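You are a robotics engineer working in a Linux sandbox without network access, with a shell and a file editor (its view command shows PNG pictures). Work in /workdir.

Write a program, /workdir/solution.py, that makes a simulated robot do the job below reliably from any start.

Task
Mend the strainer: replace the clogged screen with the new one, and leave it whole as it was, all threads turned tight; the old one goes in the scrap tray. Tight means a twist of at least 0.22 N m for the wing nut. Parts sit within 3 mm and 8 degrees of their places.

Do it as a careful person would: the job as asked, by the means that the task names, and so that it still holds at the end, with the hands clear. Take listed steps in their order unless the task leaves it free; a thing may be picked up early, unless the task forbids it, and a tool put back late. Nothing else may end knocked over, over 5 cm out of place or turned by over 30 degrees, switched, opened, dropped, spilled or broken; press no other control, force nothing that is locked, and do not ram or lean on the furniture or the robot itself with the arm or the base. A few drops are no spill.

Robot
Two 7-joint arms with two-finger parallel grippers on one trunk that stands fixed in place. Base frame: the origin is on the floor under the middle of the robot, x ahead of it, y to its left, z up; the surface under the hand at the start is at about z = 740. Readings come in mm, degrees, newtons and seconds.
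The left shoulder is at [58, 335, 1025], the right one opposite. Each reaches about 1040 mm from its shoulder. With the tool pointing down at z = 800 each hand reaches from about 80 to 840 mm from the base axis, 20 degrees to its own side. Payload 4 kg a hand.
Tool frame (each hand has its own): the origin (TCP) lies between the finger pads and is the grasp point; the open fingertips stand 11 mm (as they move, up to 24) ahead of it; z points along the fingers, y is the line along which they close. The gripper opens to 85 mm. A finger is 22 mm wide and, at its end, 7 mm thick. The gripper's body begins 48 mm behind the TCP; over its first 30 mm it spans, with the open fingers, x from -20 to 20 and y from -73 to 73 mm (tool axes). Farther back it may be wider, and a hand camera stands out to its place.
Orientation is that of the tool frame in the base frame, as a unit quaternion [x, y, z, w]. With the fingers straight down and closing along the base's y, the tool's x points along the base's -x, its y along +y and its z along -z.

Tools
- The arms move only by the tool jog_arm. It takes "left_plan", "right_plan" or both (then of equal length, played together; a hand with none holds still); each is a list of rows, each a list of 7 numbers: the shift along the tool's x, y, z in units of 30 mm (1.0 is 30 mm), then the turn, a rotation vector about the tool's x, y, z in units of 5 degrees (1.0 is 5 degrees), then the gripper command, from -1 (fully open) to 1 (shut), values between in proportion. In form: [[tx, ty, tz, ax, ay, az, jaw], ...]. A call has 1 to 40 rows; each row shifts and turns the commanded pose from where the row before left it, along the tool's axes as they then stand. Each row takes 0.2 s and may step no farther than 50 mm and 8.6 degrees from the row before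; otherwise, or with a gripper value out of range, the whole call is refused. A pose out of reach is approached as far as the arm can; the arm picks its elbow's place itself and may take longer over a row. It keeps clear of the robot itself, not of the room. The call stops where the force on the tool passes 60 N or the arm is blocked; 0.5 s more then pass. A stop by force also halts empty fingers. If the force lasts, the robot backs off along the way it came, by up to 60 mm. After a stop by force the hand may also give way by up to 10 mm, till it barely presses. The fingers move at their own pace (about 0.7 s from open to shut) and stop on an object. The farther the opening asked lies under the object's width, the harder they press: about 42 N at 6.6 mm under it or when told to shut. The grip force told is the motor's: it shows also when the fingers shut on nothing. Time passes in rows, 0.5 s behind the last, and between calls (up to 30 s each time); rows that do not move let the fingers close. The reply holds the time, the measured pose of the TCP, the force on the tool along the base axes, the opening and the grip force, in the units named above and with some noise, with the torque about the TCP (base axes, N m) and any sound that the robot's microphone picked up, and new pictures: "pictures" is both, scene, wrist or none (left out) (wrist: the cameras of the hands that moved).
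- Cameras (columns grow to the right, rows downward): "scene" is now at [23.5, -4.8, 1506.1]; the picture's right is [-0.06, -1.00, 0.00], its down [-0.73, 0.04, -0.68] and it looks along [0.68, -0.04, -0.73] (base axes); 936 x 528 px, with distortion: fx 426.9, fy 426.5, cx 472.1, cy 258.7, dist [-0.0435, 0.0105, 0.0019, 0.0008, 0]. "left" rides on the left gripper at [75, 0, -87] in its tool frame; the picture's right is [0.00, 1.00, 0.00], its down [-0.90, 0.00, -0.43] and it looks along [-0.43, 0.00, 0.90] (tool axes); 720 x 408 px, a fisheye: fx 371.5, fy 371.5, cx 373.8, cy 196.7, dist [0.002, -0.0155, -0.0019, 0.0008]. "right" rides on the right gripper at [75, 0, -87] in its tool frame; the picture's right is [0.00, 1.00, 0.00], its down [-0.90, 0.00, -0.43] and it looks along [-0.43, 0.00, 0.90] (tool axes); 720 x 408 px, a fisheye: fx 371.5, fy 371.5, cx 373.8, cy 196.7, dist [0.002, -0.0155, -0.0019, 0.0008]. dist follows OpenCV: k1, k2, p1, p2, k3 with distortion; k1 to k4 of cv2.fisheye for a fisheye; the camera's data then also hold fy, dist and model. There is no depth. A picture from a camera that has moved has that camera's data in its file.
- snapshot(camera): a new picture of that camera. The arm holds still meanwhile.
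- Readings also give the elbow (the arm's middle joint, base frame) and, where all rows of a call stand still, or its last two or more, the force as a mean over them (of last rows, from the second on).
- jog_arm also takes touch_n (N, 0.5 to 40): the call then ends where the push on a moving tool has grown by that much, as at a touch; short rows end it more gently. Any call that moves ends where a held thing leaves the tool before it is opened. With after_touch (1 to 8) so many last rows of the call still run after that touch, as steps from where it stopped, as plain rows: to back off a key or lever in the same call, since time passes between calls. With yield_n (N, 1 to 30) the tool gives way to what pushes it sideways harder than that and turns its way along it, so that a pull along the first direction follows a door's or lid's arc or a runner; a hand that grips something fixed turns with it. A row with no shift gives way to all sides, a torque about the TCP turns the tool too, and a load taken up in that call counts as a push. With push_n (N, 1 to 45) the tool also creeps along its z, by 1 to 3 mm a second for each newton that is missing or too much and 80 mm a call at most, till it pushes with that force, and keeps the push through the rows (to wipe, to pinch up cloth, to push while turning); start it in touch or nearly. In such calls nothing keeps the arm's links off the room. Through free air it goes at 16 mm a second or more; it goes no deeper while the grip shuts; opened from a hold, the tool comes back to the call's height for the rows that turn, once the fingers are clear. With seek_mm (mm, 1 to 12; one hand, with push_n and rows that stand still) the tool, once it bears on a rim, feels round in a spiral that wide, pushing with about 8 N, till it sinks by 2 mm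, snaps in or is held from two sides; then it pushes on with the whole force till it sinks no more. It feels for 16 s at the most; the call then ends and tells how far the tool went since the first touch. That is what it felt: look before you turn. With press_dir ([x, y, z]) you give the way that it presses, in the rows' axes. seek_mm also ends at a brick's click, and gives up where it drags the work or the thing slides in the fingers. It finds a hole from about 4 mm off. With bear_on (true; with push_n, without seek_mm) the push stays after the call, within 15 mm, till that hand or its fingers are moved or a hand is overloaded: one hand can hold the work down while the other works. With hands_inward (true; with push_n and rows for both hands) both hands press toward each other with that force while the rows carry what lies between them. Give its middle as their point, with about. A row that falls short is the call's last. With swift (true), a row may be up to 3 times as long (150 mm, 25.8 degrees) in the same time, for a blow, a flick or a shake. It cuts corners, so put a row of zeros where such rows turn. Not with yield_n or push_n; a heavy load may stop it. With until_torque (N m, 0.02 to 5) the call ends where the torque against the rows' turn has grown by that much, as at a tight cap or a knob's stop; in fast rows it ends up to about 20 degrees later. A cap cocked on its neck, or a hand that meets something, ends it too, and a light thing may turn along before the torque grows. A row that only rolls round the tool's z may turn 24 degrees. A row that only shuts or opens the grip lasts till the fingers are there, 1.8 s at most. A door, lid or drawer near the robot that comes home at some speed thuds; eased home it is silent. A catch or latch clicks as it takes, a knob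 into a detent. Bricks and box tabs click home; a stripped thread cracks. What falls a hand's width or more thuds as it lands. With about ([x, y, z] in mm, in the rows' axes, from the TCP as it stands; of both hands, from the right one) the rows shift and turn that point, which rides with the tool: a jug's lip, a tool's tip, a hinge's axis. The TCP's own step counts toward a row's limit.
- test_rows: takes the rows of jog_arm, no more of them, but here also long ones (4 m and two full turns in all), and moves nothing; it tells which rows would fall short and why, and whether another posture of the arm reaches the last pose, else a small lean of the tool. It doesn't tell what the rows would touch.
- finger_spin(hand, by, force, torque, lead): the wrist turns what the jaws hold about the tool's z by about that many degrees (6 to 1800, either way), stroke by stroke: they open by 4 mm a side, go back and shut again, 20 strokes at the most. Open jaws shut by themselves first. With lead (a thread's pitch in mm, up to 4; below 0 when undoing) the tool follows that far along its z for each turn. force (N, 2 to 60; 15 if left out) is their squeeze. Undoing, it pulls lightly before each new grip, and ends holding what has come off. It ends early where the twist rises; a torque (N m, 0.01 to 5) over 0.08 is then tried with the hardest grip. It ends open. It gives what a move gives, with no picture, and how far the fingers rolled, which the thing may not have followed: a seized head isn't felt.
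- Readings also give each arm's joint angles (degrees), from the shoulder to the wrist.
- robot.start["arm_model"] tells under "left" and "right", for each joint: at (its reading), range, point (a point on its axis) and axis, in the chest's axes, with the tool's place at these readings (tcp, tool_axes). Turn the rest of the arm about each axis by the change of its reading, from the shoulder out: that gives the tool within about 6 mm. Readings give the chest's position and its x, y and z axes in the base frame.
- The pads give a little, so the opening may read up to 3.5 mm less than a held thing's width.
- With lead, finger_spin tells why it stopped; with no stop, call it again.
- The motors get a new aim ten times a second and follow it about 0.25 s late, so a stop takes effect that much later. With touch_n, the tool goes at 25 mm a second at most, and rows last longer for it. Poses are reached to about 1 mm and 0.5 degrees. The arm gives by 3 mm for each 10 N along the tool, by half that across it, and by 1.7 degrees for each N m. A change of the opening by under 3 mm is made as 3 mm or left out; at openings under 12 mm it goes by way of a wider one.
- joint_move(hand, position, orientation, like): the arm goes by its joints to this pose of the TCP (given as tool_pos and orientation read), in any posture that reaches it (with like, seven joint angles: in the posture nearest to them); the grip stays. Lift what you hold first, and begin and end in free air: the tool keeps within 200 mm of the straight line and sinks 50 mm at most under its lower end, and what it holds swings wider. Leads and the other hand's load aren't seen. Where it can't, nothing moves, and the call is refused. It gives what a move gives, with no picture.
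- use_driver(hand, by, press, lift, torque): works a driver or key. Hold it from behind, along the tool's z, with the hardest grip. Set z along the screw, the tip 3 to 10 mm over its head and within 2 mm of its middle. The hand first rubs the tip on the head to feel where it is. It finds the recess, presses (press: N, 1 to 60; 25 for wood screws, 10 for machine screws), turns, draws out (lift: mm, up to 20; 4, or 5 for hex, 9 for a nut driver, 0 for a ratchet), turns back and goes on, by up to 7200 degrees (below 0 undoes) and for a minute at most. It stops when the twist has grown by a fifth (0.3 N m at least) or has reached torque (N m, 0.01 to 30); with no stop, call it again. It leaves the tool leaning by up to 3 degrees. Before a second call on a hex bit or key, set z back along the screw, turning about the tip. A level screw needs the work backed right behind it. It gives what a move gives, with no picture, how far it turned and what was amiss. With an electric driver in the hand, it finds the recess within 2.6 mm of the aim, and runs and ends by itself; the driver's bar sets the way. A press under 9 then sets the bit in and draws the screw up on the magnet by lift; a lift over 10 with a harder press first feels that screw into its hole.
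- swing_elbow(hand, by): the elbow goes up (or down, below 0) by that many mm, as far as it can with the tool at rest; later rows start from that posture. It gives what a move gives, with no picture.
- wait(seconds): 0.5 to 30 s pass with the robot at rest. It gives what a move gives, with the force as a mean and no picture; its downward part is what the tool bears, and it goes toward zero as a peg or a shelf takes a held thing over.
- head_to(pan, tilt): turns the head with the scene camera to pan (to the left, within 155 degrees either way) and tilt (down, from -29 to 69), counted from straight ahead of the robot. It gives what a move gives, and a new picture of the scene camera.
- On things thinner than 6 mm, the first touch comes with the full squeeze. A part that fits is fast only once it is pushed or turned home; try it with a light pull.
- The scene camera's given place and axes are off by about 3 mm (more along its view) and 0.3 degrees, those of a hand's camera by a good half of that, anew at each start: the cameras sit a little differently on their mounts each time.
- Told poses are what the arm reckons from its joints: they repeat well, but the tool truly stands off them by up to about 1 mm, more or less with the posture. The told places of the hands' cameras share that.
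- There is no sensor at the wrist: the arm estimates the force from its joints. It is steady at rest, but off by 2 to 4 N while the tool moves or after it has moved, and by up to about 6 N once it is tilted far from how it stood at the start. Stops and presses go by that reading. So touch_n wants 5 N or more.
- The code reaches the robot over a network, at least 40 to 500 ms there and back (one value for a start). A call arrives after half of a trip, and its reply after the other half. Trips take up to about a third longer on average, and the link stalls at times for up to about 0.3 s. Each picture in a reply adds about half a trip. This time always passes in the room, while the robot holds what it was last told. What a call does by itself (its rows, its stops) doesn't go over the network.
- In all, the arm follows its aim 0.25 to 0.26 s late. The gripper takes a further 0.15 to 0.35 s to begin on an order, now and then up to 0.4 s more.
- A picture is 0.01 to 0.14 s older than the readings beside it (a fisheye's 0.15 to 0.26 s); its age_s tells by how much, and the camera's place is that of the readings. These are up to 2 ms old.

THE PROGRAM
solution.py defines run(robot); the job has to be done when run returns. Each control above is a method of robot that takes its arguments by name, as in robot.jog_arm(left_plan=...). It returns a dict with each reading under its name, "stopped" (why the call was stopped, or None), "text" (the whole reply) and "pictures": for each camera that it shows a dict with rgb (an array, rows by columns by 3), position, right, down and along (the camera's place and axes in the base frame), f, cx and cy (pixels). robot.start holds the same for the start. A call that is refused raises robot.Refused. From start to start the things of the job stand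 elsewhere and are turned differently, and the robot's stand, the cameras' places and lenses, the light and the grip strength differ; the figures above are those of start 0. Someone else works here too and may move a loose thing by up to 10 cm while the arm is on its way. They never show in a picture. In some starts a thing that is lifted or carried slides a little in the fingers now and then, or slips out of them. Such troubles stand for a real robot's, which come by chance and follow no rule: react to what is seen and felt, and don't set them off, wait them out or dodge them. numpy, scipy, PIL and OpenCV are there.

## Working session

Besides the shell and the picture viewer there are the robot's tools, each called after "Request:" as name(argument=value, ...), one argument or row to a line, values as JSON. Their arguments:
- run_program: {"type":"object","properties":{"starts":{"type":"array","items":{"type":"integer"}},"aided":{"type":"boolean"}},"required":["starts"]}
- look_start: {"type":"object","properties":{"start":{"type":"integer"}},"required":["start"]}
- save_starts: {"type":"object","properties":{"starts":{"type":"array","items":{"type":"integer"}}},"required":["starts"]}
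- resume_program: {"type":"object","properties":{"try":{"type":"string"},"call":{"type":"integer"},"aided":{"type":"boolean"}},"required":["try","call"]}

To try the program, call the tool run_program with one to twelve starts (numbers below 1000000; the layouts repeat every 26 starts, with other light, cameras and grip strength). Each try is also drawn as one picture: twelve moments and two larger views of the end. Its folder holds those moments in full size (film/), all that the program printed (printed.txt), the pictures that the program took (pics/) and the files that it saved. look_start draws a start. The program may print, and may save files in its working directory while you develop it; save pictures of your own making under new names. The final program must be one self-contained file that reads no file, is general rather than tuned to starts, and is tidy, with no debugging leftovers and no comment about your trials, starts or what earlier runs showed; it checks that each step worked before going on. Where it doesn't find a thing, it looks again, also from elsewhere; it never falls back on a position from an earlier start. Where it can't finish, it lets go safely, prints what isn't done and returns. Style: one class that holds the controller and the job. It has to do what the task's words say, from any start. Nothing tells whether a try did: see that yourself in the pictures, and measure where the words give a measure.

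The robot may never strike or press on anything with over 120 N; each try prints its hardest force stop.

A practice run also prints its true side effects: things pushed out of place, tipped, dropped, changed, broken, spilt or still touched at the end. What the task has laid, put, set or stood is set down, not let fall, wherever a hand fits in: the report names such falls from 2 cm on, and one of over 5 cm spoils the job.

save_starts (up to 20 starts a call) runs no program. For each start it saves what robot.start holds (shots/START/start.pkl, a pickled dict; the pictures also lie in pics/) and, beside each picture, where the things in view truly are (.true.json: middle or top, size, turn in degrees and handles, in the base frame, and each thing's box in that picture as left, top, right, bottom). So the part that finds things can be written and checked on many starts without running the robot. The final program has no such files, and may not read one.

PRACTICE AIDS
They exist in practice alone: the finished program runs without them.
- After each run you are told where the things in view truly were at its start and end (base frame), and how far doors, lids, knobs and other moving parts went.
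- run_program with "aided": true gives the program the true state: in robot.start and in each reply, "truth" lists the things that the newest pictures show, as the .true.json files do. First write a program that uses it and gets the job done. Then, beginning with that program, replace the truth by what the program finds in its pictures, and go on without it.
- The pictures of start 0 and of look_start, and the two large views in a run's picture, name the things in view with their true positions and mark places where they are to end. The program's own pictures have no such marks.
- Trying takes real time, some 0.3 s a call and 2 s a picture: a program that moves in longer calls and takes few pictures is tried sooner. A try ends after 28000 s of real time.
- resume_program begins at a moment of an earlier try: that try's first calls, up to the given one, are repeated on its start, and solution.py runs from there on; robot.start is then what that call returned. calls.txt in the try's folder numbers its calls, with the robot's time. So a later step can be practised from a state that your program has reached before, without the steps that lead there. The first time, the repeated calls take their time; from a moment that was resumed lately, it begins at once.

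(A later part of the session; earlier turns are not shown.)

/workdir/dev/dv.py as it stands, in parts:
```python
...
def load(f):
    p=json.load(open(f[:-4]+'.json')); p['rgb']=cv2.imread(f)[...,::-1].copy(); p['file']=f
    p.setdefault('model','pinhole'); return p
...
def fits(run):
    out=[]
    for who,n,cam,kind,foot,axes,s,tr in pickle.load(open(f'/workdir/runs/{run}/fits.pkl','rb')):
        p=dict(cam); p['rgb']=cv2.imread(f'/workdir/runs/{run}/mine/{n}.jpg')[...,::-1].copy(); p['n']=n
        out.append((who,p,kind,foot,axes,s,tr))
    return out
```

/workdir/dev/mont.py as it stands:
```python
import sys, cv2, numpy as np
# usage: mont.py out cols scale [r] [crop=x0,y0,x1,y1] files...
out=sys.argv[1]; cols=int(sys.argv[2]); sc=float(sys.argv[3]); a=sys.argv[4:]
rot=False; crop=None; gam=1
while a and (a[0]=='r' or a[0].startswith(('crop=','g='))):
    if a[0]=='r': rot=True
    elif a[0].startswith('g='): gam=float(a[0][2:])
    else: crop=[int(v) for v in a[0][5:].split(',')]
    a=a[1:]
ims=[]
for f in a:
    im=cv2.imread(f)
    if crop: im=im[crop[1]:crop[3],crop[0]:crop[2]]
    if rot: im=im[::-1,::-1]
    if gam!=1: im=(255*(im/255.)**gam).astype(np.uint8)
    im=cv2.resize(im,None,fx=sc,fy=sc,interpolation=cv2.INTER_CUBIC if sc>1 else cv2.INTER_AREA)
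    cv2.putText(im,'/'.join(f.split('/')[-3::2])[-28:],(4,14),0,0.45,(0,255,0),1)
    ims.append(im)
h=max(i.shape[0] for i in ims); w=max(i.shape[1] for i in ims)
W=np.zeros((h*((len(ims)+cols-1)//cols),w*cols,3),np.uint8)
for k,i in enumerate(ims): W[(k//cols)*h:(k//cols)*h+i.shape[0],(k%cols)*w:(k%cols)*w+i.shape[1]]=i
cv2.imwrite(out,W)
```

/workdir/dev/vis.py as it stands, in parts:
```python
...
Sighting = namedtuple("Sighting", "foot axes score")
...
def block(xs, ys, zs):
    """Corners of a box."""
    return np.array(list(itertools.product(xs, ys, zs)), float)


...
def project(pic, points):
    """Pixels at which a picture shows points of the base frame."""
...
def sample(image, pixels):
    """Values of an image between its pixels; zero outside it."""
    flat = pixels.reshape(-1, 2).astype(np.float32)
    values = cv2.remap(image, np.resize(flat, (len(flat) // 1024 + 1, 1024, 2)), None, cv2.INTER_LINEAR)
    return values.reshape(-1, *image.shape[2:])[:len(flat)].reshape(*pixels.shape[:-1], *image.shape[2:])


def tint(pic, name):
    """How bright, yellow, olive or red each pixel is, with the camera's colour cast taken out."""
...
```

```bash
cd /workdir; cat dev/vis.py; cat dev/wrap.py; cat dev/e13.py; cat dev/mkres.py
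```

```text
"""Mends the strainer.

The wing nuts, the housing and the ring come off and are set aside, the clogged screen goes into the scrap tray, and
the strainer is built up again round the new screen, with both nuts turned tight. Parts are found by fitting the
outlines of simple models to the pictures. Each step is checked by sight or touch; after any trouble the hand lets go,
the part is found again, stood up if it has fallen, and the step starts over.

Lengths are in mm and angles in degrees, in the base frame unless a name or a docstring says otherwise.
"""
import contextlib
import itertools
from collections import namedtuple

import cv2
import numpy as np
from scipy.spatial.transform import Rotation

UP = np.array([0.0, 0.0, 1.0])
TABLE = 740.0
TABLE_AREA = ((280, 880), (-570, 570))
CAMERA_DATA = ("position", "right", "down", "along", "f", "fy", "cx", "cy", "dist", "model")

# A part's model: the tint in which it shows, the tilts at which it can rest, the least score of a fit that counts,
# and its convex solids and rims in its own frame, whose origin is the middle of its foot.
Shape = namedtuple("Shape", "tint side height radius round tilts likely solids rims")
Sighting = namedtuple("Sighting", "foot axes score")


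# The parts

def turn(degrees):
    """The rotation matrix (or matrices) of a rotation vector in degrees."""
    return Rotation.from_rotvec(np.asarray(degrees, float), degrees=True).as_matrix()


def heading(vector):
    """The direction of a vector seen from above, in degrees."""
    return np.degrees(np.arctan2(vector[1], vector[0]))


def circle(radius, height, x=0.0, y=0.0, count=36):
    """Corners of a level circle, anticlockwise from above."""
    angle = np.arange(count) * 2 * np.pi / count
    return np.column_stack([x + radius * np.cos(angle), y + radius * np.sin(angle), np.full(count, float(height))])


def drum(radius, low, high, x=0.0, y=0.0):
    """Corners of an upright cylinder."""
    return np.vstack([circle(radius, low, x, y), circle(radius, high, x, y)])


def block(xs, ys, zs):
    """Corners of a box."""
    return np.array(list(itertools.product(xs, ys, zs)), float)


def dashes(corners, count):
    """Short strokes, evenly spread along a closed polygon: an array of pairs of points."""
    loop = np.vstack([corners, corners[:1]])
    run = np.concatenate([[0], np.cumsum(np.linalg.norm(np.diff(loop, axis=0), axis=1))])
    marks = np.linspace(0, run[-1], count, endpoint=False)[:, None] + [0.1, 0.9]
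    return np.stack([np.interp(marks, run, loop[:, axis]) for axis in range(3)], -1)


def rim(radius, height, side, weight, x=0.0):
    """A level circle that shows as an edge; side is 1 if it is brighter inside, -1 if darker, 0 if either."""
    return dashes(circle(radius, height, x, count=180), 36), side, weight


WING = [(7, 4), (12.5, 4), (21.7, 12.5), (21.9, 21), (20.5, 23.7), (13.5, 23.7), (12, 22.3), (7, 12)]
STUD_OFFSET = 62.0
STUDS = (STUD_OFFSET, -STUD_OFFSET)
SHAPES = {
    "nut": Shape(
        tint="yellow", side=1, height=12.0, radius=23.0, round=False, tilts=(0, 90, 118, 180), likely=0.35,
        solids=[np.vstack([circle(9.5, 0), circle(9.2, 12)])]
        + [np.array([(way * r, y, z) for r, z in WING for y in (-2.75, 2.75)]) for way in (1, -1)],
        rims=[]),
    "ring": Shape(
        tint="red", side=1, height=9.0, radius=20.0, round=True, tilts=(0, 90), likely=0.4,
        solids=[drum(19.5, 0, 9)],
        rims=[rim(13.2, 9, -1, 0.5)]),
    "new screen": Shape(
        tint="bright", side=1, height=87.0, radius=20.0, round=True, tilts=(0, 90), likely=0.28,
        solids=[drum(19.4, 0, 74.5), drum(12.4, 74, 86.5)],
        rims=[rim(10, 87, -1, 2.0), rim(19.4, 74, 0, 0.7)]),
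    "housing": Shape(
        tint="bright", side=1, height=110.0, radius=74.0, round=False, tilts=(0, 90, 180), likely=0.3,
        solids=[drum(27.1, 86, 107), drum(24, 0, 110), block((-55, 55), (-8, 8), (88, 101))]
        + [drum(11.1, 86, 110, x) for x in STUDS],
        rims=[rim(24.1, 110, 0, 1.0), rim(27.1, 107, 0, 0.7)]
        + [rim(11.1, 110, 1, 0.8, x) for x in STUDS] + [rim(6.0, 110, 0, 0.3, x) for x in STUDS]),
    "tray": Shape(
        tint="yellow", side=1, height=35.0, radius=92.0, round=False, tilts=(0,), likely=0.45,
        solids=[np.vstack([drum(10, 0, 35, x, y) for x in (-65, 65) for y in (-45, 45)])],
        rims=[]),
}
SHAPES["old screen"] = SHAPES["new screen"]._replace(tint="olive", rims=[])


def tilt_of(part):
    """How far a part leans from upright, in degrees."""
    return float(np.degrees(np.arccos(np.clip(part.axes[2, 2], -1, 1))))


def middle_of(kind, part):
    return part.foot + part.axes[:, 2] * SHAPES[kind].height / 2


def solids_of(kind, part):
    """The corners of each of a part's solids, where the part is."""
    return [part.foot + solid @ part.axes.T for solid in SHAPES[kind].solids]


def resting(kind, axes, x=0.0, y=0.0):
    """A part with these axes that rests on the table, with its middle over a point."""
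    part = Sighting(np.zeros(3), axes, 1.0)
    low = np.vstack(solids_of(kind, part))[:, 2].min()
    return part._replace(foot=np.r_[(x, y) - middle_of(kind, part)[:2], TABLE - low])


def rests_of(kind, tilts):
    """The ways in which a part can rest on the table at these tilts."""
    shape = SHAPES[kind]
    step = 30 if shape.height < 20 else 15
    return [resting(kind, turn(yaw * UP) @ turn((tilt, 0, 0))) for tilt in tilts
            for yaw in range(0, 360 if tilt % 180 else step if shape.round else 180, step)]


# Finding parts in pictures

def project(pic, points):
    """Pixels at which a picture shows points of the base frame."""
    local = (points - pic["position"]) @ np.array([pic["right"], pic["down"], pic["along"]]).T
    x, y, z = local[..., 0], local[..., 1], np.maximum(local[..., 2], 1e-3)
    k = pic["dist"]
    if pic["model"] == "fisheye":
        radius = np.hypot(x, y) + 1e-9
        angle = np.arctan2(radius, z)
        a2 = angle * angle
        scale = angle * (1 + a2 * (k[0] + a2 * (k[1] + a2 * (k[2] + a2 * k[3])))) / radius
        u, v = x * scale, y * scale
    else:
        x, y = x / z, y / z
        r2 = np.minimum(x * x + y * y, 3.0)
        scale = 1 + r2 * (k[0] + r2 * (k[1] + r2 * k[4]))
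        u = x * scale + 2 * k[2] * x * y + k[3] * (r2 + 2 * x * x)
        v = y * scale + 2 * k[3] * x * y + k[2] * (r2 + 2 * y * y)
    return np.stack([pic["f"] * u + pic["cx"], pic["fy"] * v + pic["cy"]], -1)


def sample(image, pixels):
    """Values of an image between its pixels; zero outside it."""
    flat = pixels.reshape(-1, 2).astype(np.float32)
    values = cv2.remap(image, np.resize(flat, (len(flat) // 1024 + 1, 1024, 2)), None, cv2.INTER_LINEAR)
    return values.reshape(-1, *image.shape[2:])[:len(flat)].reshape(*pixels.shape[:-1], *image.shape[2:])


def tint(pic, name):
    """How bright, yellow, olive or red each pixel is, with the camera's colour cast taken out."""
    if name not in pic:
        rgb = pic["rgb"].astype(np.float32)
        coarse = cv2.resize(rgb, None, fx=0.125, fy=0.125, interpolation=cv2.INTER_AREA).reshape(-1, 3) + 1
        red, green, blue = cv2.split(rgb / np.median(coarse / coarse.mean(1, keepdims=True), 0))
        bright, yellow = (red + green + blue) / 3, (red + green) / 2 - blue
        pic.update(bright=bright, yellow=yellow, red=red + blue - 2 * green,
                   olive=1.5 * np.clip(np.minimum(green - blue, 0.8 * bright - (green - blue)), 0, None))
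    return pic[name]


def slopes(pic, name, blur=1.0):
    """The gradient of a tint, scaled so that a faint edge is about 1 at any blur."""
    if (name, blur) not in pic:
        smooth = cv2.GaussianBlur(tint(pic, name), (0, 0), blur) * ((blur + 0.5) / 48)
        pic[name, blur] = np.dstack([cv2.Sobel(smooth, cv2.CV_32F, 1, 0), cv2.Sobel(smooth, cv2.CV_32F, 0, 1)])
    return pic[name, blur]


def silhouette(pic, solids, foot, axes):
    """Strokes along the outline of convex solids as the picture shows them, in the solids' own frame."""
    pixels = [project(pic, foot + solid @ axes.T).astype(np.float32) for solid in solids]
    hulls = [cv2.convexHull(p, clockwise=True, returnPoints=False)[:, 0] for p in pixels]
    outlines = [p[hull] for p, hull in zip(pixels, hulls)]
    lengths = np.array([cv2.arcLength(outline, True) + 1 for outline in outlines])
    strokes = []
    for index, count in enumerate(np.ceil(120 * lengths / lengths.sum()).astype(int)):
        others = outlines[:index] + outlines[index + 1:]
        own = dashes(solids[index][hulls[index]], count)
        middles = project(pic, foot + own.mean(1) @ axes.T)
        strokes.append(own[[all(cv2.pointPolygonTest(o, tuple(m), True) < -0.3 for o in others) for m in middles]])
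    return np.concatenate(strokes)


def edge_match(pic, gradient, strokes, side):
    """How well strokes lie on edges of that side, up to 1."""
    pixels = project(pic, strokes)
    along = pixels[..., 1, :] - pixels[..., 0, :]
    slope = sample(gradient, pixels.mean(-2))
    length = np.linalg.norm(along, axis=-1) + 1e-9
    inward = (slope[..., 0] * along[..., 1] - slope[..., 1] * along[..., 0]) / length
    across = np.abs(slope[..., 0] * along[..., 0] + slope[..., 1] * along[..., 1]) / length
    return ((side * inward if side else np.abs(inward) - across) / (np.hypot(inward, across) + 1)).mean(-1)


def climb(score, counts, rounds):
    """The best steps along several ways: a grid of so many steps either side, then ever finer ones."""
    best, step = np.zeros(len(counts)), 1.0
    for _ in range(rounds):
        grid = best + step * np.array(list(itertools.product(*[np.arange(-n, n + 1) for n in counts])))
        values = np.concatenate([score(part) for part in np.array_split(grid, len(grid) // 1000 + 1)])
        best, step, counts = grid[np.argmax(values)], step * 0.6, np.minimum(counts, 1)
    return best, float(values.max())


def shifts(reach, step, *directions):
    """Ways for a fit: so far along each direction, in such steps."""
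    return [(np.r_[step * np.asarray(d, float), 0, 0, 0], int(np.ceil(reach / step))) for d in directions]


def spins(reach, step, *directions):
    """Ways for a fit: so many degrees about each direction, in such steps."""
    return [(np.r_[0, 0, 0, step * np.asarray(d, float)], int(np.ceil(reach / step))) for d in directions]


def level(reach, step):
    """Ways for a fit of a part whose height is known."""
    return shifts(reach, step, (1, 0, 0), (0, 1, 0))


def cues(pic, kind, part):
    """The edges that a picture should show of a part: strokes in the part's frame, their side and their weight."""
    shape = SHAPES[kind]
    sight_line = pic["position"] - (part.foot + shape.height * part.axes[:, 2])
    top_shows = part.axes[:, 2] @ sight_line > 0.55 * np.linalg.norm(sight_line)
    return [(silhouette(pic, shape.solids, part.foot, part.axes), shape.side, 1.0)] + shape.rims * int(top_shows)


def fit(pics, kind, part, ways, fine=True):
    """Moves a part's model along the given ways till its edges lie on those of the pictures."""
    shape = SHAPES[kind]
    steps, counts = np.array([way for way, _ in ways]), np.array([count for _, count in ways])
    pivot = shape.height / 2 * UP
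    distance = np.linalg.norm(pics[0]["position"] - part.foot - 2 * part.axes @ pivot)
    coarse_blur = max(1.0, round(1.2 * np.linalg.norm(steps[0, :3]) * pics[0]["f"] / distance) / 2)
    for blur, rounds in ((coarse_blur, 3), (1.0, 7))[:1 + fine]:
        middle = middle_of(kind, part)
        expected = [(pic, slopes(pic, shape.tint, blur), cues(pic, kind, part)) for pic in pics]

        def score(grid):
            moves = grid @ steps
            turned = (turn(moves[:, 3:]) @ part.axes).transpose(0, 2, 1)[:, None]
            shifted = (middle + moves[:, :3])[:, None, None]
            return np.mean([np.average([edge_match(pic, gradient, (strokes - pivot) @ turned + shifted, side)
                                        for strokes, side, _ in edges], 0, [weight for _, _, weight in edges])
                            for pic, gradient, edges in expected], 0)

        best, value = climb(score, counts, rounds)
        axes = turn((best @ steps)[3:]) @ part.axes
        part = Sighting(middle + (best @ steps)[:3] - axes @ pivot, axes, value)
        steps, counts = steps / 2, np.minimum(counts, 1)
    return part


def table_tint(pic, name):
    """The tint of the bare table."""
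    table = block(*[np.arange(low, high, 10) for low, high in TABLE_AREA], [TABLE])
    values = sample(tint(pic, name), project(pic, table))
    return np.median(values[values != 0])


def bare(pic):
    """Which pixels are as dark as the bare table."""
    if "bare" not in pic:
        smooth = cv2.GaussianBlur(tint(pic, "bright"), (0, 0), 1.0)
        pic["bare"] = (smooth < 1.35 * table_tint(pic, "bright") + 8).astype(np.float32)
    return pic["bare"]


def surround(pic, kind, part):
    """The share of a part's outline that has bare table next to it."""
    pixels = project(pic, part.foot + silhouette(pic, SHAPES[kind].solids, part.foot, part.axes) @ part.axes.T)
    along = pixels[:, 1] - pixels[:, 0]
    outward = along[:, ::-1] * (-1, 1) / (np.linalg.norm(along, axis=1, keepdims=True) + 1e-9)
    return float(sample(bare(pic), pixels.mean(1) + 4 * outward).mean())


def scan(pic, kind, rests, area, loose=False):
    """All that looks like a part in one of these rests, the likeliest first. A loose part has bare table round it."""
    shape = SHAPES[kind]
    tile = 60.0 if kind == "tray" else 30.0
    image = cv2.GaussianBlur(tint(pic, shape.tint), (0, 0), 1.5) - table_tint(pic, shape.tint)
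    tiles = block(*[np.arange(low, high + tile / 2, tile) for low, high in area], [0])
    around = block(*[np.linspace(-0.7 * tile, 0.7 * tile, 9)] * 2, [0])

    def merit(seen):
        return seen.score * (surround(pic, kind, seen) if loose else 1)

    found = []
    for rest in rests:
        middles = middle_of(kind, rest) + tiles[:, None]
        promising = sample(image, project(pic, middles + around)).max(1) > 15
        if loose:
            promising &= sample(bare(pic), project(pic, middles + 3 * around)).mean(1) > 0.3
        found += [fit([pic], kind, rest._replace(foot=rest.foot + offset), level(tile / 2, tile / 10), fine=False)
                  for offset in tiles[promising]]
    distinct = []
    for rough in sorted((seen for seen in found if seen.score > 0.15), key=merit, reverse=True):
        if len(distinct) < 12 and not any(alike(rough, other) for other in distinct):
            distinct.append(rough)
    refined = [fit([pic], kind, rough, level(3, 1.5) + spins(16 * shows_spin(kind, rough), 4, UP))
               for rough in distinct]
    return sorted(refined, key=merit, reverse=True)


def alike(first, second):
    """Whether two sightings are of one thing in one position."""
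    return np.linalg.norm(first.foot - second.foot) < 15 and first.axes[:, 2] @ second.axes[:, 2] > 0.9


def shows_spin(kind, part):
    """Whether a part looks different when it is turned about the vertical."""
    return not SHAPES[kind].round or abs(part.axes[2, 2]) < 0.99


def loosen(pics, kind, part):
    """Refits a part to pictures from two sides. If it leans or lies on something, that has to fit clearly better."""
    flat = free = fit(pics, kind, part, level(4, 2) + spins(8 * shows_spin(kind, part), 4, UP))
    ray = middle_of(kind, part) - pics[0]["position"]
    free = fit(pics, kind, free, level(2, 2) + shifts(20, 2, -ray / np.linalg.norm(ray)))
    for _ in range(3):
        tilt_axes = free.axes.T[:2 if SHAPES[kind].round else 3]
        free = fit(pics, kind, free, shifts(2, 2, *np.eye(3)) + spins(5, 5, *tilt_axes))
    gap = np.vstack(solids_of(kind, free))[:, 2].min() - TABLE
    if gap < -4 or free.score < flat.score + 0.07:
        return flat
    return Sighting(free.foot - gap * (gap < 3) * UP, free.axes, free.score - 0.07)


def blanked(pic, solid):
    """A picture with a solid's place in it painted grey."""
    hull = cv2.convexHull(project(pic, solid).astype(np.int32))
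    camera = {key: pic[key] for key in CAMERA_DATA}
    return dict(camera, rgb=cv2.fillConvexPoly(pic["rgb"].copy(), hull, np.median(pic["rgb"], (0, 1)).tolist()))


# ---- development wrapper (logging only) ----
import sys as _sys, pickle as _pickle, time as _time, traceback as _tb, os as _os
np.set_printoptions(precision=1, suppress=True, linewidth=220)
_TR = {'t': [], 'n': 0, 'time': 0}
_TN = {'nut': 'wing nut', 'ring': 'ring', 'new screen': 'new screen', 'old screen': 'clogged', 'housing': 'housing', 'tray': 'tray'}
def _truth(kind, foot):
    c = [t for t in _TR['t'] if (_TN[kind] in t['name'] or kind == 'ring' and 'gasket' in t['name']) and 'centre' in t]
    if not c: return ''
    t = min(c, key=lambda t: np.linalg.norm(np.array(t['centre'][:2]) - foot[:2]))
    return f"T={t['centre']} z{t.get('foot_top_z')} yaw {t['yaw']} tilt {t['tilt']}"
def _watch(call):
    W = _TR.setdefault('w', {})
    for n in {t['name'] for t in _TR['t']}:
        now = [t for t in _TR['t'] if t['name'] == n and 'centre' in t]; old = W.setdefault(n, [])
        for t in now:
            v = np.r_[t['centre'], t['tilt']]
            if not any(np.linalg.norm(v[:2] - o[:2]) < 4 and abs(v[2] - o[2]) < 10 and abs(v[3] - o[3]) < 6 for o in old[-3:] if n == 'wing nut' or o is old[-1]):
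                print(f"AT #{call} {n} {t['centre']} yaw {t['yaw']} tilt {t['tilt']}"); old.append(v)
class _Robot:
    def __init__(s, r): s.r = r; s.start = r.start; s.Refused = r.Refused; s.calls = 0
    def __getattr__(s, n):
        f = getattr(s.r, n)
        def call(**k):
            r = f(**k); s.calls += 1
            if r.get('pictures'): _TR['t'] = r.get('truth', []); _watch(s.calls)
            if 'time' in r: _TR['time'] = r['time']
            if n == 'jog_arm':
                h = 'left' if 'left_plan' in k else 'right'; m = _TR['m']
                ax = Rotation.from_quat(r[h + '_orientation']).as_matrix(); p = as_pose(r[h + '_tool_pos'], ax, m.aim[h][3])
                ex = [l[:150] for l in r['text'].split('\n') if not l.startswith(('left_', 'right_', 'time', 'chest', 'head pan')) and 'joints allow' not in l and 'changed by as much' not in l]
                fr = _sys._getframe(3); fr = fr.f_back if fr.f_code.co_name == '<genexpr>' else fr; who = fr.f_code.co_name + '<' + fr.f_back.f_code.co_name
                print(f"  #{s.calls} {r['time']} {who} {h[0]}{len(k[h + '_plan'])} {p} d={(p - m.aim[h])[:4]} F={r[h + '_wrist_force']} Tz={r[h + '_wrist_torque'][2]} w={r[h + '_grip_width']} g={r[h + '_gripper_force']} J={[int(v) for v in r[h + '_joint angles']]}", ex or '')
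            if n == 'joint_move': print(f'  #{s.calls} JOINT_MOVE', r[k['hand'] + '_joint angles'], r['stopped'])
            return r
        return call
def _logged(f):
    def g(pics, kind, part, ways, fine=True):
        s = f(pics, kind, part, ways, fine); pic = pics[0]; who = _sys._getframe(1).f_code.co_name; foot, axes = part[:2]
        if who not in ('scan', '<genexpr>', 'loosen'):
            print(f"FIT {who}<{_sys._getframe(2).f_code.co_name} pic{pic.get('n')} {kind} {s.score:.2f} foot={s.foot} d={s.foot - foot} hd={heading(s.axes[:, 0]):.1f} tilt={tilt_of(s):.0f} mid={middle_of(kind, s)} {_truth(kind, s.foot)}")
            _TR['fits'].append((who, pic.get('n'), {k: pic[k] for k in ('position', 'right', 'down', 'along', 'f', 'fy', 'cx', 'cy', 'dist', 'model')}, kind, foot, axes, tuple(s), _TR['t']))
        return s
    return g
fit = _logged(fit)
def _scanlog(f):
    def g(pic, kind, rests, area, **k):
        r = f(pic, kind, rests, area, **k); sh = []
        for s in r:
            if not any(alike(s, o) for o in sh): sh.append(s)
        print('SCAN pic', _TR['n'], kind, *[f"{s.score:.2f}*{surround(pic, kind, s):.2f}@{middle_of(kind, s).round().astype(int)}t{tilt_of(s):.0f}h{heading(s.axes[:, 0]):.0f}" for s in sh[:4]], _truth(kind, r[0].foot) if r else '')
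        _TR['scans'].append((_TR['n'], {k: pic[k] for k in CAMERA_DATA}, kind, np.array(area), [tuple(s) for s in r], _TR['t']))
        return r
    return g
scan = _scanlog(scan)
def _loosenlog(f):
    def g(pic, kind, part):
        s = f(pic, kind, part)
        print(f"LOOSE {kind} {part.score:.2f}->{s.score:.2f} mid={middle_of(kind, s).round()} tilt={tilt_of(s):.0f} h={heading(s.axes[:, 0]):.0f} xz={s.axes[2, 0]:.2f}")
        return s
    return g
loosen = _loosenlog(loosen)
_DROPS = {}
class _Dev(StrainerMender):
    def jog(s, rows, **guard):
        fr = _sys._getframe(1); names = []
        while fr: names.append(fr.f_code.co_name); fr = fr.f_back
        if s.held and names[0] == 'travel' and 'let_go' not in names and 'shift' not in names:
            key = (s.held.name, [n for n in ('install', 'set_aside', 'scrap') if n in names or n == 'scrap'][0]); _TR['key'] = key
            if _DROPS.get(key):
                k = max(1, int(_DROPS[key].pop(0) * len(rows))); print('DROP', key, k, len(rows))
                s.opening[s.hand] = max(s.held.grip.open, 60)
                StrainerMender.jog(s, rows[:k] + [r[:6] + [s.jaw()] for r in rows[k:k + 4]] + s.still())
                s.aim[s.hand] = s.measured(near=s.yaw_by_wrist(s.hand))
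                raise RuntimeError('practice drop')
        return StrainerMender.jog(s, rows, **guard)
def _hook(n):
    f = getattr(StrainerMender, n)
    def g(s, *a, **k):
        if n not in ('look', 'overview'): print(f"== {_TR['time']} {n}", *[x if isinstance(x, str) else x.__name__ for x in a if isinstance(x, str) or callable(x)])
        try: r = f(s, *a, **k)
        except RuntimeError as e: print('!!', n, e); raise
        if n in ('look', 'overview'):
            _TR['n'] += 1; r['n'] = _TR['n']; _os.makedirs('mine', exist_ok=True); cv2.imwrite(f"mine/{r['n']}.jpg", r['rgb'][..., ::-1], [cv2.IMWRITE_JPEG_QUALITY, 97, cv2.IMWRITE_JPEG_SAMPLING_FACTOR, 0x111111])
        if n in ('choose_grip', 'free_spot'): print('   ->', r if n == 'choose_grip' else r.foot)
        if n == 'choose_shift' and r: print('   ->', r[0], r[1].width, r[2], r[3].foot, round(tilt_of(r[3])), np.array(r[4]))
        if n == 'examine': print('EXAM', a[0], *([f'{s.examined.score:.2f}', middle_of(kind_of(a[0]), s.examined), f't{tilt_of(s.examined):.0f} h{heading(s.examined.axes[:, 0]):.0f}'] if r else ['none']), _truth(kind_of(a[0]), a[1].foot))
        if n == 'choose_push' and r: print('   -> push', *r)
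        if n == 'calibrate': print('   ->', s.mount[s.hand][0])
        if n == 'persist':
            print('STATE', s.robot.calls)
            _pickle.dump({k: ({a: tuple(b) if isinstance(b, tuple) else b for a, b in v.items()} if isinstance(v, dict) else tuple(v) if isinstance(v, Sighting) else v) for k, v in vars(s).items() if k not in ('robot', 'state', 'steps', 'prepare', 'examined', 'held')}, open(f'state_{s.robot.calls}.pkl', 'wb'))
        return r
    setattr(_Dev, n, g)
for _n in 'look overview calibrate prepare search examine back_on_seat choose_grip choose_shift free_spot take bring lay insert persist unscrew tighten let_go shift push choose_push'.split():
    if hasattr(StrainerMender, _n): _hook(_n)
def run(robot):
    out = _sys.stdout; _sys.stdout = open('log.txt', 'w', buffering=1); _TR['fits'] = []; _TR['scans'] = []
    if '_STATE' in globals():
        m = _Dev.__new__(_Dev); m.robot = _Robot(robot); m.robot.calls = _CALL; m.state = dict(robot.start); vars(m).update(_STATE)
        for d in (m.parts, m.seats): d.update({k: Sighting(*v) for k, v in d.items()})
        m.arms = {h: Arm(*a) for h, a in m.arms.items()}; m.examined = m.held = None; m.attempt, m.dice = 0, np.random.default_rng(0); m.base = Sighting(*m.base); m.steps = lambda: StrainerMender.steps(m)[_FROM + 1:]
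        if 'left_tool_pos' not in m.state: m.state.update(m.robot.wait(seconds=0.5))
    else: m = _Dev(_Robot(robot))
    _TR['m'] = m
    try: (globals().get('_test') or _Dev.mend)(m)
    except Exception: _tb.print_exc(file=_sys.stdout)
    _pickle.dump(_TR['fits'], open('fits.pkl', 'wb')); _pickle.dump(_TR['scans'], open('scans.pkl', 'wb')); _sys.stdout = out
    L = open('log.txt').read().split('\n')
    print('\n'.join([l[:90] for l in L if l.startswith(('Not done', 'Trouble', 'Traceback')) and 'practice drop' not in l or 'Error' in l][:4]))
def _test(m):
    rng = np.random.default_rng(int(abs(m.state['left_tool_pos'][0] * 10 + m.state['right_tool_pos'][2] * 1000)))
    keys = [(n, 'set_aside') for n in (*NUTS, 'housing', 'ring')] + [('old screen', 'scrap')] + [(n, 'install') for n in (*NUTS, 'housing', 'ring', 'new screen')]
    for i in rng.permutation(len(keys))[:3]: _DROPS[keys[i]] = [rng.uniform(0.1, 0.9)]
    print('PLAN', _DROPS)
    m.mend()
# mkres.py run_dir call step_index [extra code file] -> dev/x.py
import sys,pickle,numpy as np
S=pickle.load(open(f'{sys.argv[1]}/state_{sys.argv[2]}.pkl','rb'))
S['arms']={h:(a if len(a)==4 else (a[0],420.8,a[1]-420.8,a[2])) for h,a in S['arms'].items()}
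for n in sys.argv[5:]: S['parts'][n.split('=')[0]]=(np.array(eval(n.split('=')[1]),float),np.eye(3),1.)
open('/workdir/dev/x.py','w').write(f'''
_STATE=_pickle.loads({pickle.dumps(S)!r})
_FROM={sys.argv[3]}
_CALL={sys.argv[2]}
'''+(open(sys.argv[4]).read() if len(sys.argv)>4 else ''))
print(S['arms'],S['parts'].keys(),S['hand'])
```

```bash
cd /workdir; ls runs | grep -E '^03[4-7]' | tr '\n' ' '; R=$(ls -d runs/037*163*); echo $R; grep -nE 'DROP|SCAN|EXAM|Trouble|Not done|AT #.*clogged' $R/log.txt | cut -c1-220 | tail -40; ls $R/mine | sort -n | tail -3; cat dev/t_p.py
```

```text
034_start142 034_start143 034_start144 034_start145 034_start146 034_start147 034_start148 034_start149 034_start150 034_start151 034_start152 034_start153 035_start150 036_start147 036_start148 036_start150 036_start151 036_start152 036_start154 036_start155 036_start156 036_start157 036_start158 036_start159 036_start160 037_start161 037_start162 037_start163 037_start164 037_start165 037_start166 037_start167 037_start168 037_start169 037_start170 037_start171 037_start172 runs/037_start163
662:EXAM old screen none T=[675.0, -184.0, 763.0] z[737.0, 790.0] yaw 54.0 tilt 90
664:SCAN pic 100 old screen 0.46*0.85@[ 673 -179  759]t90h-134 0.46*0.84@[ 676 -184  759]t90h50 0.40*0.87@[ 701 -204  759]t90h54 0.39*0.85@[ 694 -196  759]t90h-119 T=[675.0, -184.0, 763.0] z[737.0, 790.0] yaw 54.0 tilt 9
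669:SCAN pic 102 old screen 0.35*0.95@[ 685 -191  759]t90h53 0.35*0.86@[ 673 -181  759]t90h-129 0.27*0.96@[ 704 -205  759]t90h54 0.26*0.70@[ 658 -155  759]t90h-180 T=[675.0, -184.0, 763.0] z[737.0, 790.0] yaw 54.0 tilt 9
672:SCAN pic 102 old screen 0.34*0.81@[ 686 -195  759]t90h55 0.31*0.87@[ 696 -203  759]t90h-130 0.30*0.81@[ 703 -207  759]t90h55 0.29*0.78@[ 682 -191  759]t90h-129 T=[675.0, -184.0, 763.0] z[737.0, 790.0] yaw 54.0 tilt 9
675:EXAM old screen none T=[675.0, -184.0, 763.0] z[737.0, 790.0] yaw 54.0 tilt 90
677:Trouble with the old screen: it was not found.
684:SCAN pic 103 old screen 0.42*0.84@[ 675 -189  759]t90h55 0.42*0.81@[ 667 -183  759]t90h-125 0.33*0.97@[ 694 -201  759]t90h-121 0.33*0.96@[ 701 -205  759]t90h58 T=[675.0, -184.0, 763.0] z[737.0, 790.0] yaw 54.0 tilt 9
690:SCAN pic 105 old screen 0.37*0.84@[ 669 -177  759]t90h-130 0.32*0.96@[ 684 -189  759]t90h52 0.29*0.97@[ 682 -188  759]t90h-128 0.27*0.66@[ 652 -188  759]t90h180 T=[675.0, -184.0, 763.0] z[737.0, 790.0] yaw 54.0 tilt 
693:SCAN pic 105 old screen 0.33*0.82@[ 687 -196  759]t90h56 0.32*0.81@[ 703 -207  759]t90h58 0.31*0.79@[ 682 -191  759]t90h-129 0.31*0.80@[ 694 -201  759]t90h-122 T=[675.0, -184.0, 763.0] z[737.0, 790.0] yaw 54.0 tilt 9
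696:EXAM old screen none T=[675.0, -184.0, 763.0] z[737.0, 790.0] yaw 54.0 tilt 90
698:SCAN pic 106 old screen 0.40*0.87@[ 677 -186  759]t90h52 0.39*0.85@[ 671 -181  759]t90h-128 0.31*0.91@[ 683 -191  759]t90h-126 0.28*0.46@[ 830 -343  759]t90h63 T=[675.0, -184.0, 763.0] z[737.0, 790.0] yaw 54.0 tilt 9
703:SCAN pic 108 old screen 0.39*0.89@[ 678 -185  759]t90h52 0.34*0.85@[ 668 -177  759]t90h-129 0.30*0.97@[ 681 -188  759]t90h-126 0.22*0.96@[ 694 -197  759]t90h-125 T=[675.0, -184.0, 763.0] z[737.0, 790.0] yaw 54.0 tilt
706:SCAN pic 108 old screen 0.32*0.82@[ 685 -195  759]t90h55 0.30*0.87@[ 696 -204  759]t90h-132 0.29*0.87@[ 705 -211  759]t90h49 0.28*0.71@[ 700 -235  759]t90h93 T=[675.0, -184.0, 763.0] z[737.0, 790.0] yaw 54.0 tilt 90
709:EXAM old screen none T=[675.0, -184.0, 763.0] z[737.0, 790.0] yaw 54.0 tilt 90
712:SCAN pic 109 old screen 0.38*0.99@[ 694 -215  759]t90h-139 0.37*0.99@[ 702 -224  759]t90h41 0.34*0.83@[ 689 -199  759]t90h54 0.32*0.84@[ 681 -192  759]t90h-126 T=[675.0, -184.0, 763.0] z[737.0, 790.0] yaw 54.0 tilt 9
718:SCAN pic 111 old screen 0.37*0.92@[ 679 -186  759]t90h53 0.31*0.91@[ 673 -182  759]t90h-126 0.27*0.97@[ 703 -203  759]t90h55 0.26*0.86@[ 658 -192  759]t90h172 T=[675.0, -184.0, 763.0] z[737.0, 790.0] yaw 54.0 tilt 90
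721:SCAN pic 111 old screen 0.32*0.87@[ 705 -207  759]t90h58 0.30*0.88@[ 694 -201  759]t90h-122 0.29*0.79@[ 684 -194  759]t90h56 0.28*0.72@[ 697 -236  759]t90h89 T=[675.0, -184.0, 763.0] z[737.0, 790.0] yaw 54.0 tilt 90
724:EXAM old screen none T=[675.0, -184.0, 763.0] z[737.0, 790.0] yaw 54.0 tilt 90
726:SCAN pic 112 old screen 0.42*0.81@[ 676 -184  759]t90h51 0.39*0.90@[ 700 -202  759]t90h55 0.38*0.86@[ 672 -180  759]t90h-131 0.38*0.88@[ 693 -197  759]t90h-127 T=[675.0, -184.0, 763.0] z[737.0, 790.0] yaw 54.0 tilt 9
731:SCAN pic 114 old screen 0.34*0.83@[ 670 -178  759]t90h-128 0.34*0.96@[ 685 -189  759]t90h52 0.30*0.99@[ 683 -187  759]t90h-129 0.26*0.84@[ 659 -191  759]t90h169 T=[675.0, -184.0, 763.0] z[737.0, 790.0] yaw 54.0 tilt 
734:SCAN pic 114 old screen 0.32*0.82@[ 686 -195  759]t90h56 0.30*0.87@[ 697 -203  759]t90h-131 0.29*0.85@[ 706 -209  759]t90h58 0.28*0.70@[ 701 -235  759]t90h92 T=[675.0, -184.0, 763.0] z[737.0, 790.0] yaw 54.0 tilt 90
737:EXAM old screen none T=[675.0, -184.0, 763.0] z[737.0, 790.0] yaw 54.0 tilt 90
740:SCAN pic 115 old screen 0.41*0.84@[ 677 -188  759]t90h54 0.41*0.82@[ 668 -182  759]t90h-126 0.34*0.93@[ 691 -199  759]t90h53 0.28*0.83@[ 661 -198  759]t90h-94 T=[675.0, -184.0, 763.0] z[737.0, 790.0] yaw 54.0 tilt 90
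746:SCAN pic 117 old screen 0.34*0.86@[ 673 -180  759]t90h-129 0.34*0.95@[ 684 -188  759]t90h52 0.27*0.73@[ 657 -189  759]t90h-180 0.25*0.91@[ 688 -192  759]t90h-131 T=[675.0, -184.0, 763.0] z[737.0, 790.0] yaw 54.0 tilt
749:SCAN pic 117 old screen 0.32*0.86@[ 707 -211  759]t90h50 0.32*0.85@[ 698 -204  759]t90h-130 0.31*0.82@[ 687 -196  759]t90h56 0.27*0.76@[ 713 -212  759]t90h-117 T=[675.0, -184.0, 763.0] z[737.0, 790.0] yaw 54.0 tilt 9
752:EXAM old screen none T=[675.0, -184.0, 763.0] z[737.0, 790.0] yaw 54.0 tilt 90
754:SCAN pic 118 old screen 0.46*0.88@[ 679 -187  759]t90h53 0.44*0.87@[ 671 -182  759]t90h-127 0.42*0.92@[ 664 -178  784]t0h0 0.33*0.91@[ 683 -191  759]t90h-126 T=[675.0, -184.0, 763.0] z[737.0, 790.0] yaw 54.0 tilt 90
759:SCAN pic 120 old screen 0.42*0.89@[ 678 -184  759]t90h52 0.38*0.87@[ 668 -177  759]t90h-129 0.27*0.95@[ 703 -202  759]t90h56 0.27*0.62@[ 653 -154  759]t90h179 T=[675.0, -184.0, 763.0] z[737.0, 790.0] yaw 54.0 tilt 90
762:SCAN pic 120 old screen 0.32*0.81@[ 687 -196  759]t90h56 0.30*0.84@[ 705 -208  759]t90h57 0.28*0.81@[ 695 -202  759]t90h-123 0.28*0.76@[ 714 -212  759]t90h-117 T=[675.0, -184.0, 763.0] z[737.0, 790.0] yaw 54.0 tilt 9
765:EXAM old screen none T=[675.0, -184.0, 763.0] z[737.0, 790.0] yaw 54.0 tilt 90
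767:SCAN pic 121 old screen 0.45*0.84@[ 673 -179  759]t90h-135 0.45*0.83@[ 676 -184  759]t90h48 0.39*0.88@[ 701 -202  759]t90h57 0.38*0.86@[ 695 -197  759]t90h-116 T=[675.0, -184.0, 763.0] z[737.0, 790.0] yaw 54.0 tilt 9
772:SCAN pic 123 old screen 0.34*0.84@[ 669 -178  759]t90h-128 0.33*0.96@[ 685 -191  759]t90h54 0.29*0.94@[ 683 -190  759]t90h-128 0.27*0.96@[ 704 -205  759]t90h54 T=[675.0, -184.0, 763.0] z[737.0, 790.0] yaw 54.0 tilt 9
775:SCAN pic 123 old screen 0.32*0.82@[ 686 -195  759]t90h56 0.31*0.78@[ 691 -198  759]t90h-123 0.28*0.83@[ 707 -208  759]t90h58 0.28*0.69@[ 700 -235  759]t90h93 T=[675.0, -184.0, 763.0] z[737.0, 790.0] yaw 54.0 tilt 90
778:EXAM old screen none T=[675.0, -184.0, 763.0] z[737.0, 790.0] yaw 54.0 tilt 90
780:SCAN pic 124 old screen 0.39*1.00@[400 -29 784]t0h0 0.29*0.35@[849  31 784]t0h0 0.27*0.30@[ 882 -220  759]t90h69 0.26*0.41@[891  33 759]t90h92 T=[675.0, -184.0, 763.0] z[737.0, 790.0] yaw 54.0 tilt 90
785:SCAN pic 126 old screen 0.21*1.00@[400 -30 784]t0h0 0.18*1.00@[420 -22 759]t90h-75 0.17*1.00@[417 -43 759]t90h-119 0.16*1.00@[421 -33 759]t90h-98 T=[675.0, -184.0, 763.0] z[737.0, 790.0] yaw 54.0 tilt 90
788:SCAN pic 126 old screen 0.23*1.00@[400 -30 784]t0h0 0.12*1.00@[377 -21 759]t90h72 T=[675.0, -184.0, 763.0] z[737.0, 790.0] yaw 54.0 tilt 90
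791:EXAM old screen none T=[675.0, -184.0, 763.0] z[737.0, 790.0] yaw 54.0 tilt 90
793:Trouble with the old screen: it was not found.
795:Not done: scrap the old screen, fit the new screen, fit the ring, fit the housing, screw on the left nut, screw on the right nut, retighten the left nut, retighten the right nut.
124.jpg
125.jpg
126.jpg
import pickle,numpy as np,sys,time,collections
exec(open('/workdir/dev/vis.py').read()); exec(open('/workdir/dev/job.py').read())
np.set_printoptions(precision=0,suppress=True,linewidth=200)
def mender(run,call):
    S=pickle.load(open(f'/workdir/runs/{run}/state_{call}.pkl','rb')); m=StrainerMender.__new__(StrainerMender); vars(m).update(S)
    m.arms={h:Arm(*(a if len(a)==4 else (a[0],420.8,314.5,a[2]))) for h,a in m.arms.items()}
    for d in(m.parts,m.seats): d.update({k:Sighting(*v) for k,v in d.items()})
    m.base=Sighting(*m.base); m.attempt,m.dice=0,np.random.default_rng(0); m.use=lambda h:setattr(m,'hand',h); return m
if __name__=='__main__':
    rng=np.random.default_rng(0)
    for name,tilt,call,spread in (('left nut',118,118,130),('left nut',0,118,130),('housing',90,232,110),('housing',182.5,232,110),('new screen',90,273,130),('ring',0,251,130)):
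        if len(sys.argv)>2 and name not in sys.argv[2]: continue
        m=mender('021_start104',call); kind=kind_of(name); C=collections.Counter(); t=time.time(); bad=[]
        if name=='left nut': m.parts.pop(name)
        P0=dict(m.parts); H=m.height_map(0,[name])
        while sum(C.values())<int(sys.argv[1]):
            xy=m.base.foot[:2]+(-90,0)+rng.normal(0,spread,2)*(0.5,0.8); p=resting(kind,turn(rng.uniform(0,360)*UP)@turn((tilt-2.5*(kind=='housing'),0,0))@turn((0,0,rng.choice([-12,12])*(kind=='housing'))),*xy)
            if xy[0]<280 or map_values(H,np.vstack(solids_of(kind,p))).max()>TABLE: continue
            m.parts=dict(P0); m.parts[name]=p; seq=''; tr=[]
            for k in range(6):
                tr.append((*(middle_of(kind,m.parts[name])[:2]).round().astype(int).tolist(),round(heading(m.parts[name].axes[:,0]))))
                if m.stands(name) and m.choose_grip(name,m.seats[name]): break
                c=m.choose_shift(name)
                if not c:
                    o=m.blocker(name)
                    if o: seq+='N'; m.parts[o]=m.choose_shift(o)[3]; continue
                    c=m.choose_push(name)
                    if c: seq+='P'; m.parts[name]=m.parts[name]._replace(foot=m.parts[name].foot+0.9*c[2][:3]); continue
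                    seq+='X'; bad.append((*(middle_of(kind,m.parts[name])[:2]-m.base.foot[:2]).round().astype(int).tolist(),round(heading(m.parts[name].axes[:,0])))); break
                hand,grip,pose,goal,ang=c
                seq+=f'U{grip.height:.0f}:{pose[4]:.0f}:{ang[1]:.0f}' if tilt_of(goal)<25 and not m.stands(name) else 's'
                m.parts[name]=goal if tilt_of(goal)>25 else resting(kind,turn(heading(goal.axes[:,0])*UP),*goal.foot[:2])
            C[seq]+=1
            if seq.count('s')+seq.count('P')>4: print(seq,tr,{k:v.foot.round().tolist() for k,v in m.parts.items() if k in('tray','new screen','right nut')},m.base.foot)
        print(name,tilt,dict(C),round(time.time()-t),*bad,flush=True)
```

```bash
cd /workdir; R=runs/037_start163; python3 dev/mont.py v/a.png 2 1 $R/mine/101.jpg $R/mine/102.jpg $R/mine/103.jpg $R/mine/106.jpg; grep -nE 'LOOSE' $R/log.txt | tail -8 | cut -c1-200; grep -n "DROP" -A3 $R/log.txt | cut -c1-200 | tail -8; grep -nE "AT #.*(clogged|tray)" $R/log.txt | cut -c1-200
```

```text
773:LOOSE old screen 0.34->0.30 mid=[ 670. -181.  762.] tilt=86 h=-127 xz=0.00
774:LOOSE old screen 0.33->0.32 mid=[ 683. -191.  761.] tilt=94 h=54 xz=0.00
776:LOOSE old screen 0.32->0.32 mid=[ 683. -191.  761.] tilt=94 h=54 xz=0.00
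777:LOOSE old screen 0.31->0.23 mid=[ 688. -194.  763.] tilt=90 h=-124 xz=0.00
786:LOOSE old screen 0.21->0.22 mid=[400. -30. 784.] tilt=0 h=0 xz=0.00
787:LOOSE old screen 0.18->0.11 mid=[420. -22. 759.] tilt=90 h=-75 xz=0.00
789:LOOSE old screen 0.23->0.22 mid=[400. -30. 784.] tilt=0 h=0 xz=0.00
790:LOOSE old screen 0.12->0.09 mid=[376. -21. 759.] tilt=90 h=71 xz=0.00
353-  #272 635.4 travel<bring l15 [516.5  -8.5 899.7  45.1  -0.1   0.3] d=[  6.3 171.6  13.9   0.2] F=[0.0, -1.2, -0.2] Tz=0.21 w=60.3 g=0.1 J=[22, 45, -27, 70, 20, 68, 84] ['heard: thud']
354-!! bring practice drop
355-Trouble with the ring: practice drop.
--
467:DROP ('old screen', 'scrap') 19 25
468-  #335 797.3 travel<bring r24 [ 666.5 -153.6  930.8 -105.1   -9.9   -0.1] d=[-13.2  19.9  -1.2  -0.1] F=[0.5, 2.6, 0.0] Tz=0.16 w=60.1 g=0.1 J=[3, 47, -19, 58, 5, 70, 57] ['heard: thud']
469-!! bring practice drop
470-Trouble with the old screen: practice drop.
17:AT #8 scrap tray [680.0, -170.0, 757.0] yaw -90.0 tilt 0
278:AT #230 clogged screen [630.0, 90.0, 835.0] yaw -90.0 tilt 0
476:AT #339 clogged screen [675.0, -184.0, 763.0] yaw 54.0 tilt 90
```

View /workdir/v/a.png

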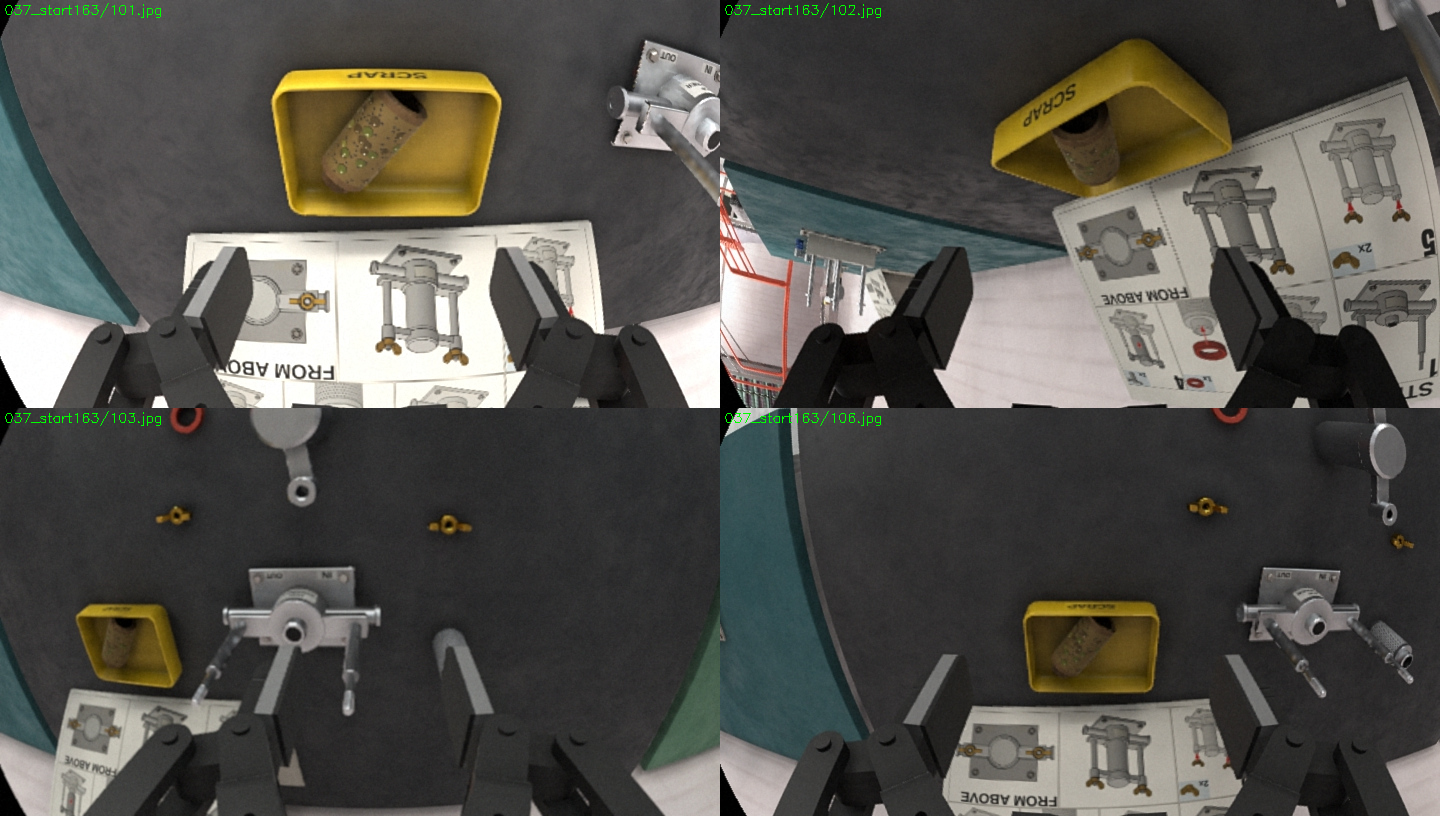

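```bash
cd /workdir; cat > dev/t_t.py <<'E'
import pickle,numpy as np,sys,glob,os
exec(open('/workdir/dev/vis.py').read())
np.set_printoptions(precision=2,suppress=True,linewidth=200)
for run in sorted(glob.glob('/workdir/runs/03[67]_*')):
    F=pickle.load(open(run+'/fits.pkl','rb')); S=pickle.load(open(run+'/scans.pkl','rb'))
    tr=[f for f in F if f[3]=='tray' and f[0]=='sight']
    st=sorted(glob.glob(run+'/state_*.pkl'),key=lambda s:int(s.split('_')[-1][:-4]))
    tray=Sighting(*pickle.load(open(st[-1],'rb'))['parts']['tray'])
    floor=tray.foot+block(np.linspace(-60,60,25),np.linspace(-40,40,17),[22])@tray.axes.T
    out=[]; seen=set()
    for n,cam,T in [(f[1],f[2],f[7]) for f in F]+[(s[0],s[1],s[5]) for s in S]:
        if n in seen or not n or cam['model']!='fisheye': continue
        seen.add(n); d=cam['position']-tray.foot
        if np.hypot(*d[:2])>0.6*d[2]: continue
        px=project(cam,floor)
        if (px<0).any() or (px>(720,408)).any() or px[:,1].max()>250: continue
        pic=dict(cam,rgb=cv2.imread(f'{run}/mine/{n}.jpg')[...,::-1]); o=sample(cv2.GaussianBlur(tint(pic,'olive'),(0,0),1.5),px)
        c=[t for t in T if 'clogged' in t['name'] and 'centre' in t]
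        inside=bool(c) and np.linalg.norm(np.array(c[0]['centre'][:2])-tray.foot[:2])<60 and c[0]['centre'][2]<800
        out.append(f"{n}{'*' if inside else ''}:{(o>10).mean():.2f}/{(o>20).mean():.2f}")
    print(os.path.basename(run),*out[:14])
E
python3 dev/t_t.py
```

```text
036_start147
036_start148 48:0.24/0.18
036_start150 49:0.17/0.15 51*:0.51/0.26
036_start151
036_start152 51:0.34/0.18
036_start154
036_start155 49:0.19/0.17
036_start156
036_start157 49:0.17/0.15
036_start158 49:0.22/0.17
036_start159
036_start160 49:0.30/0.17
037_start161
037_start162 76*:0.10/0.06 117*:0.33/0.26
037_start163 61*:0.29/0.21 62*:0.80/0.44 64*:0.29/0.22 67*:0.30/0.22 68*:0.40/0.30 70*:0.29/0.21 74*:0.28/0.21 75*:0.80/0.44 77*:0.30/0.23 78*:0.69/0.33 80*:0.29/0.21 86*:0.27/0.21 89*:0.26/0.20 93*:0.27/0.21
037_start164 80:0.00/0.00
037_start165 41:0.00/0.00 75*:0.18/0.04
037_start166 61:0.17/0.00
037_start167 61:0.25/0.12
037_start168 66:0.20/0.18 131*:0.38/0.23
037_start169
037_start170
037_start171
037_start172 55:0.30/0.23
```

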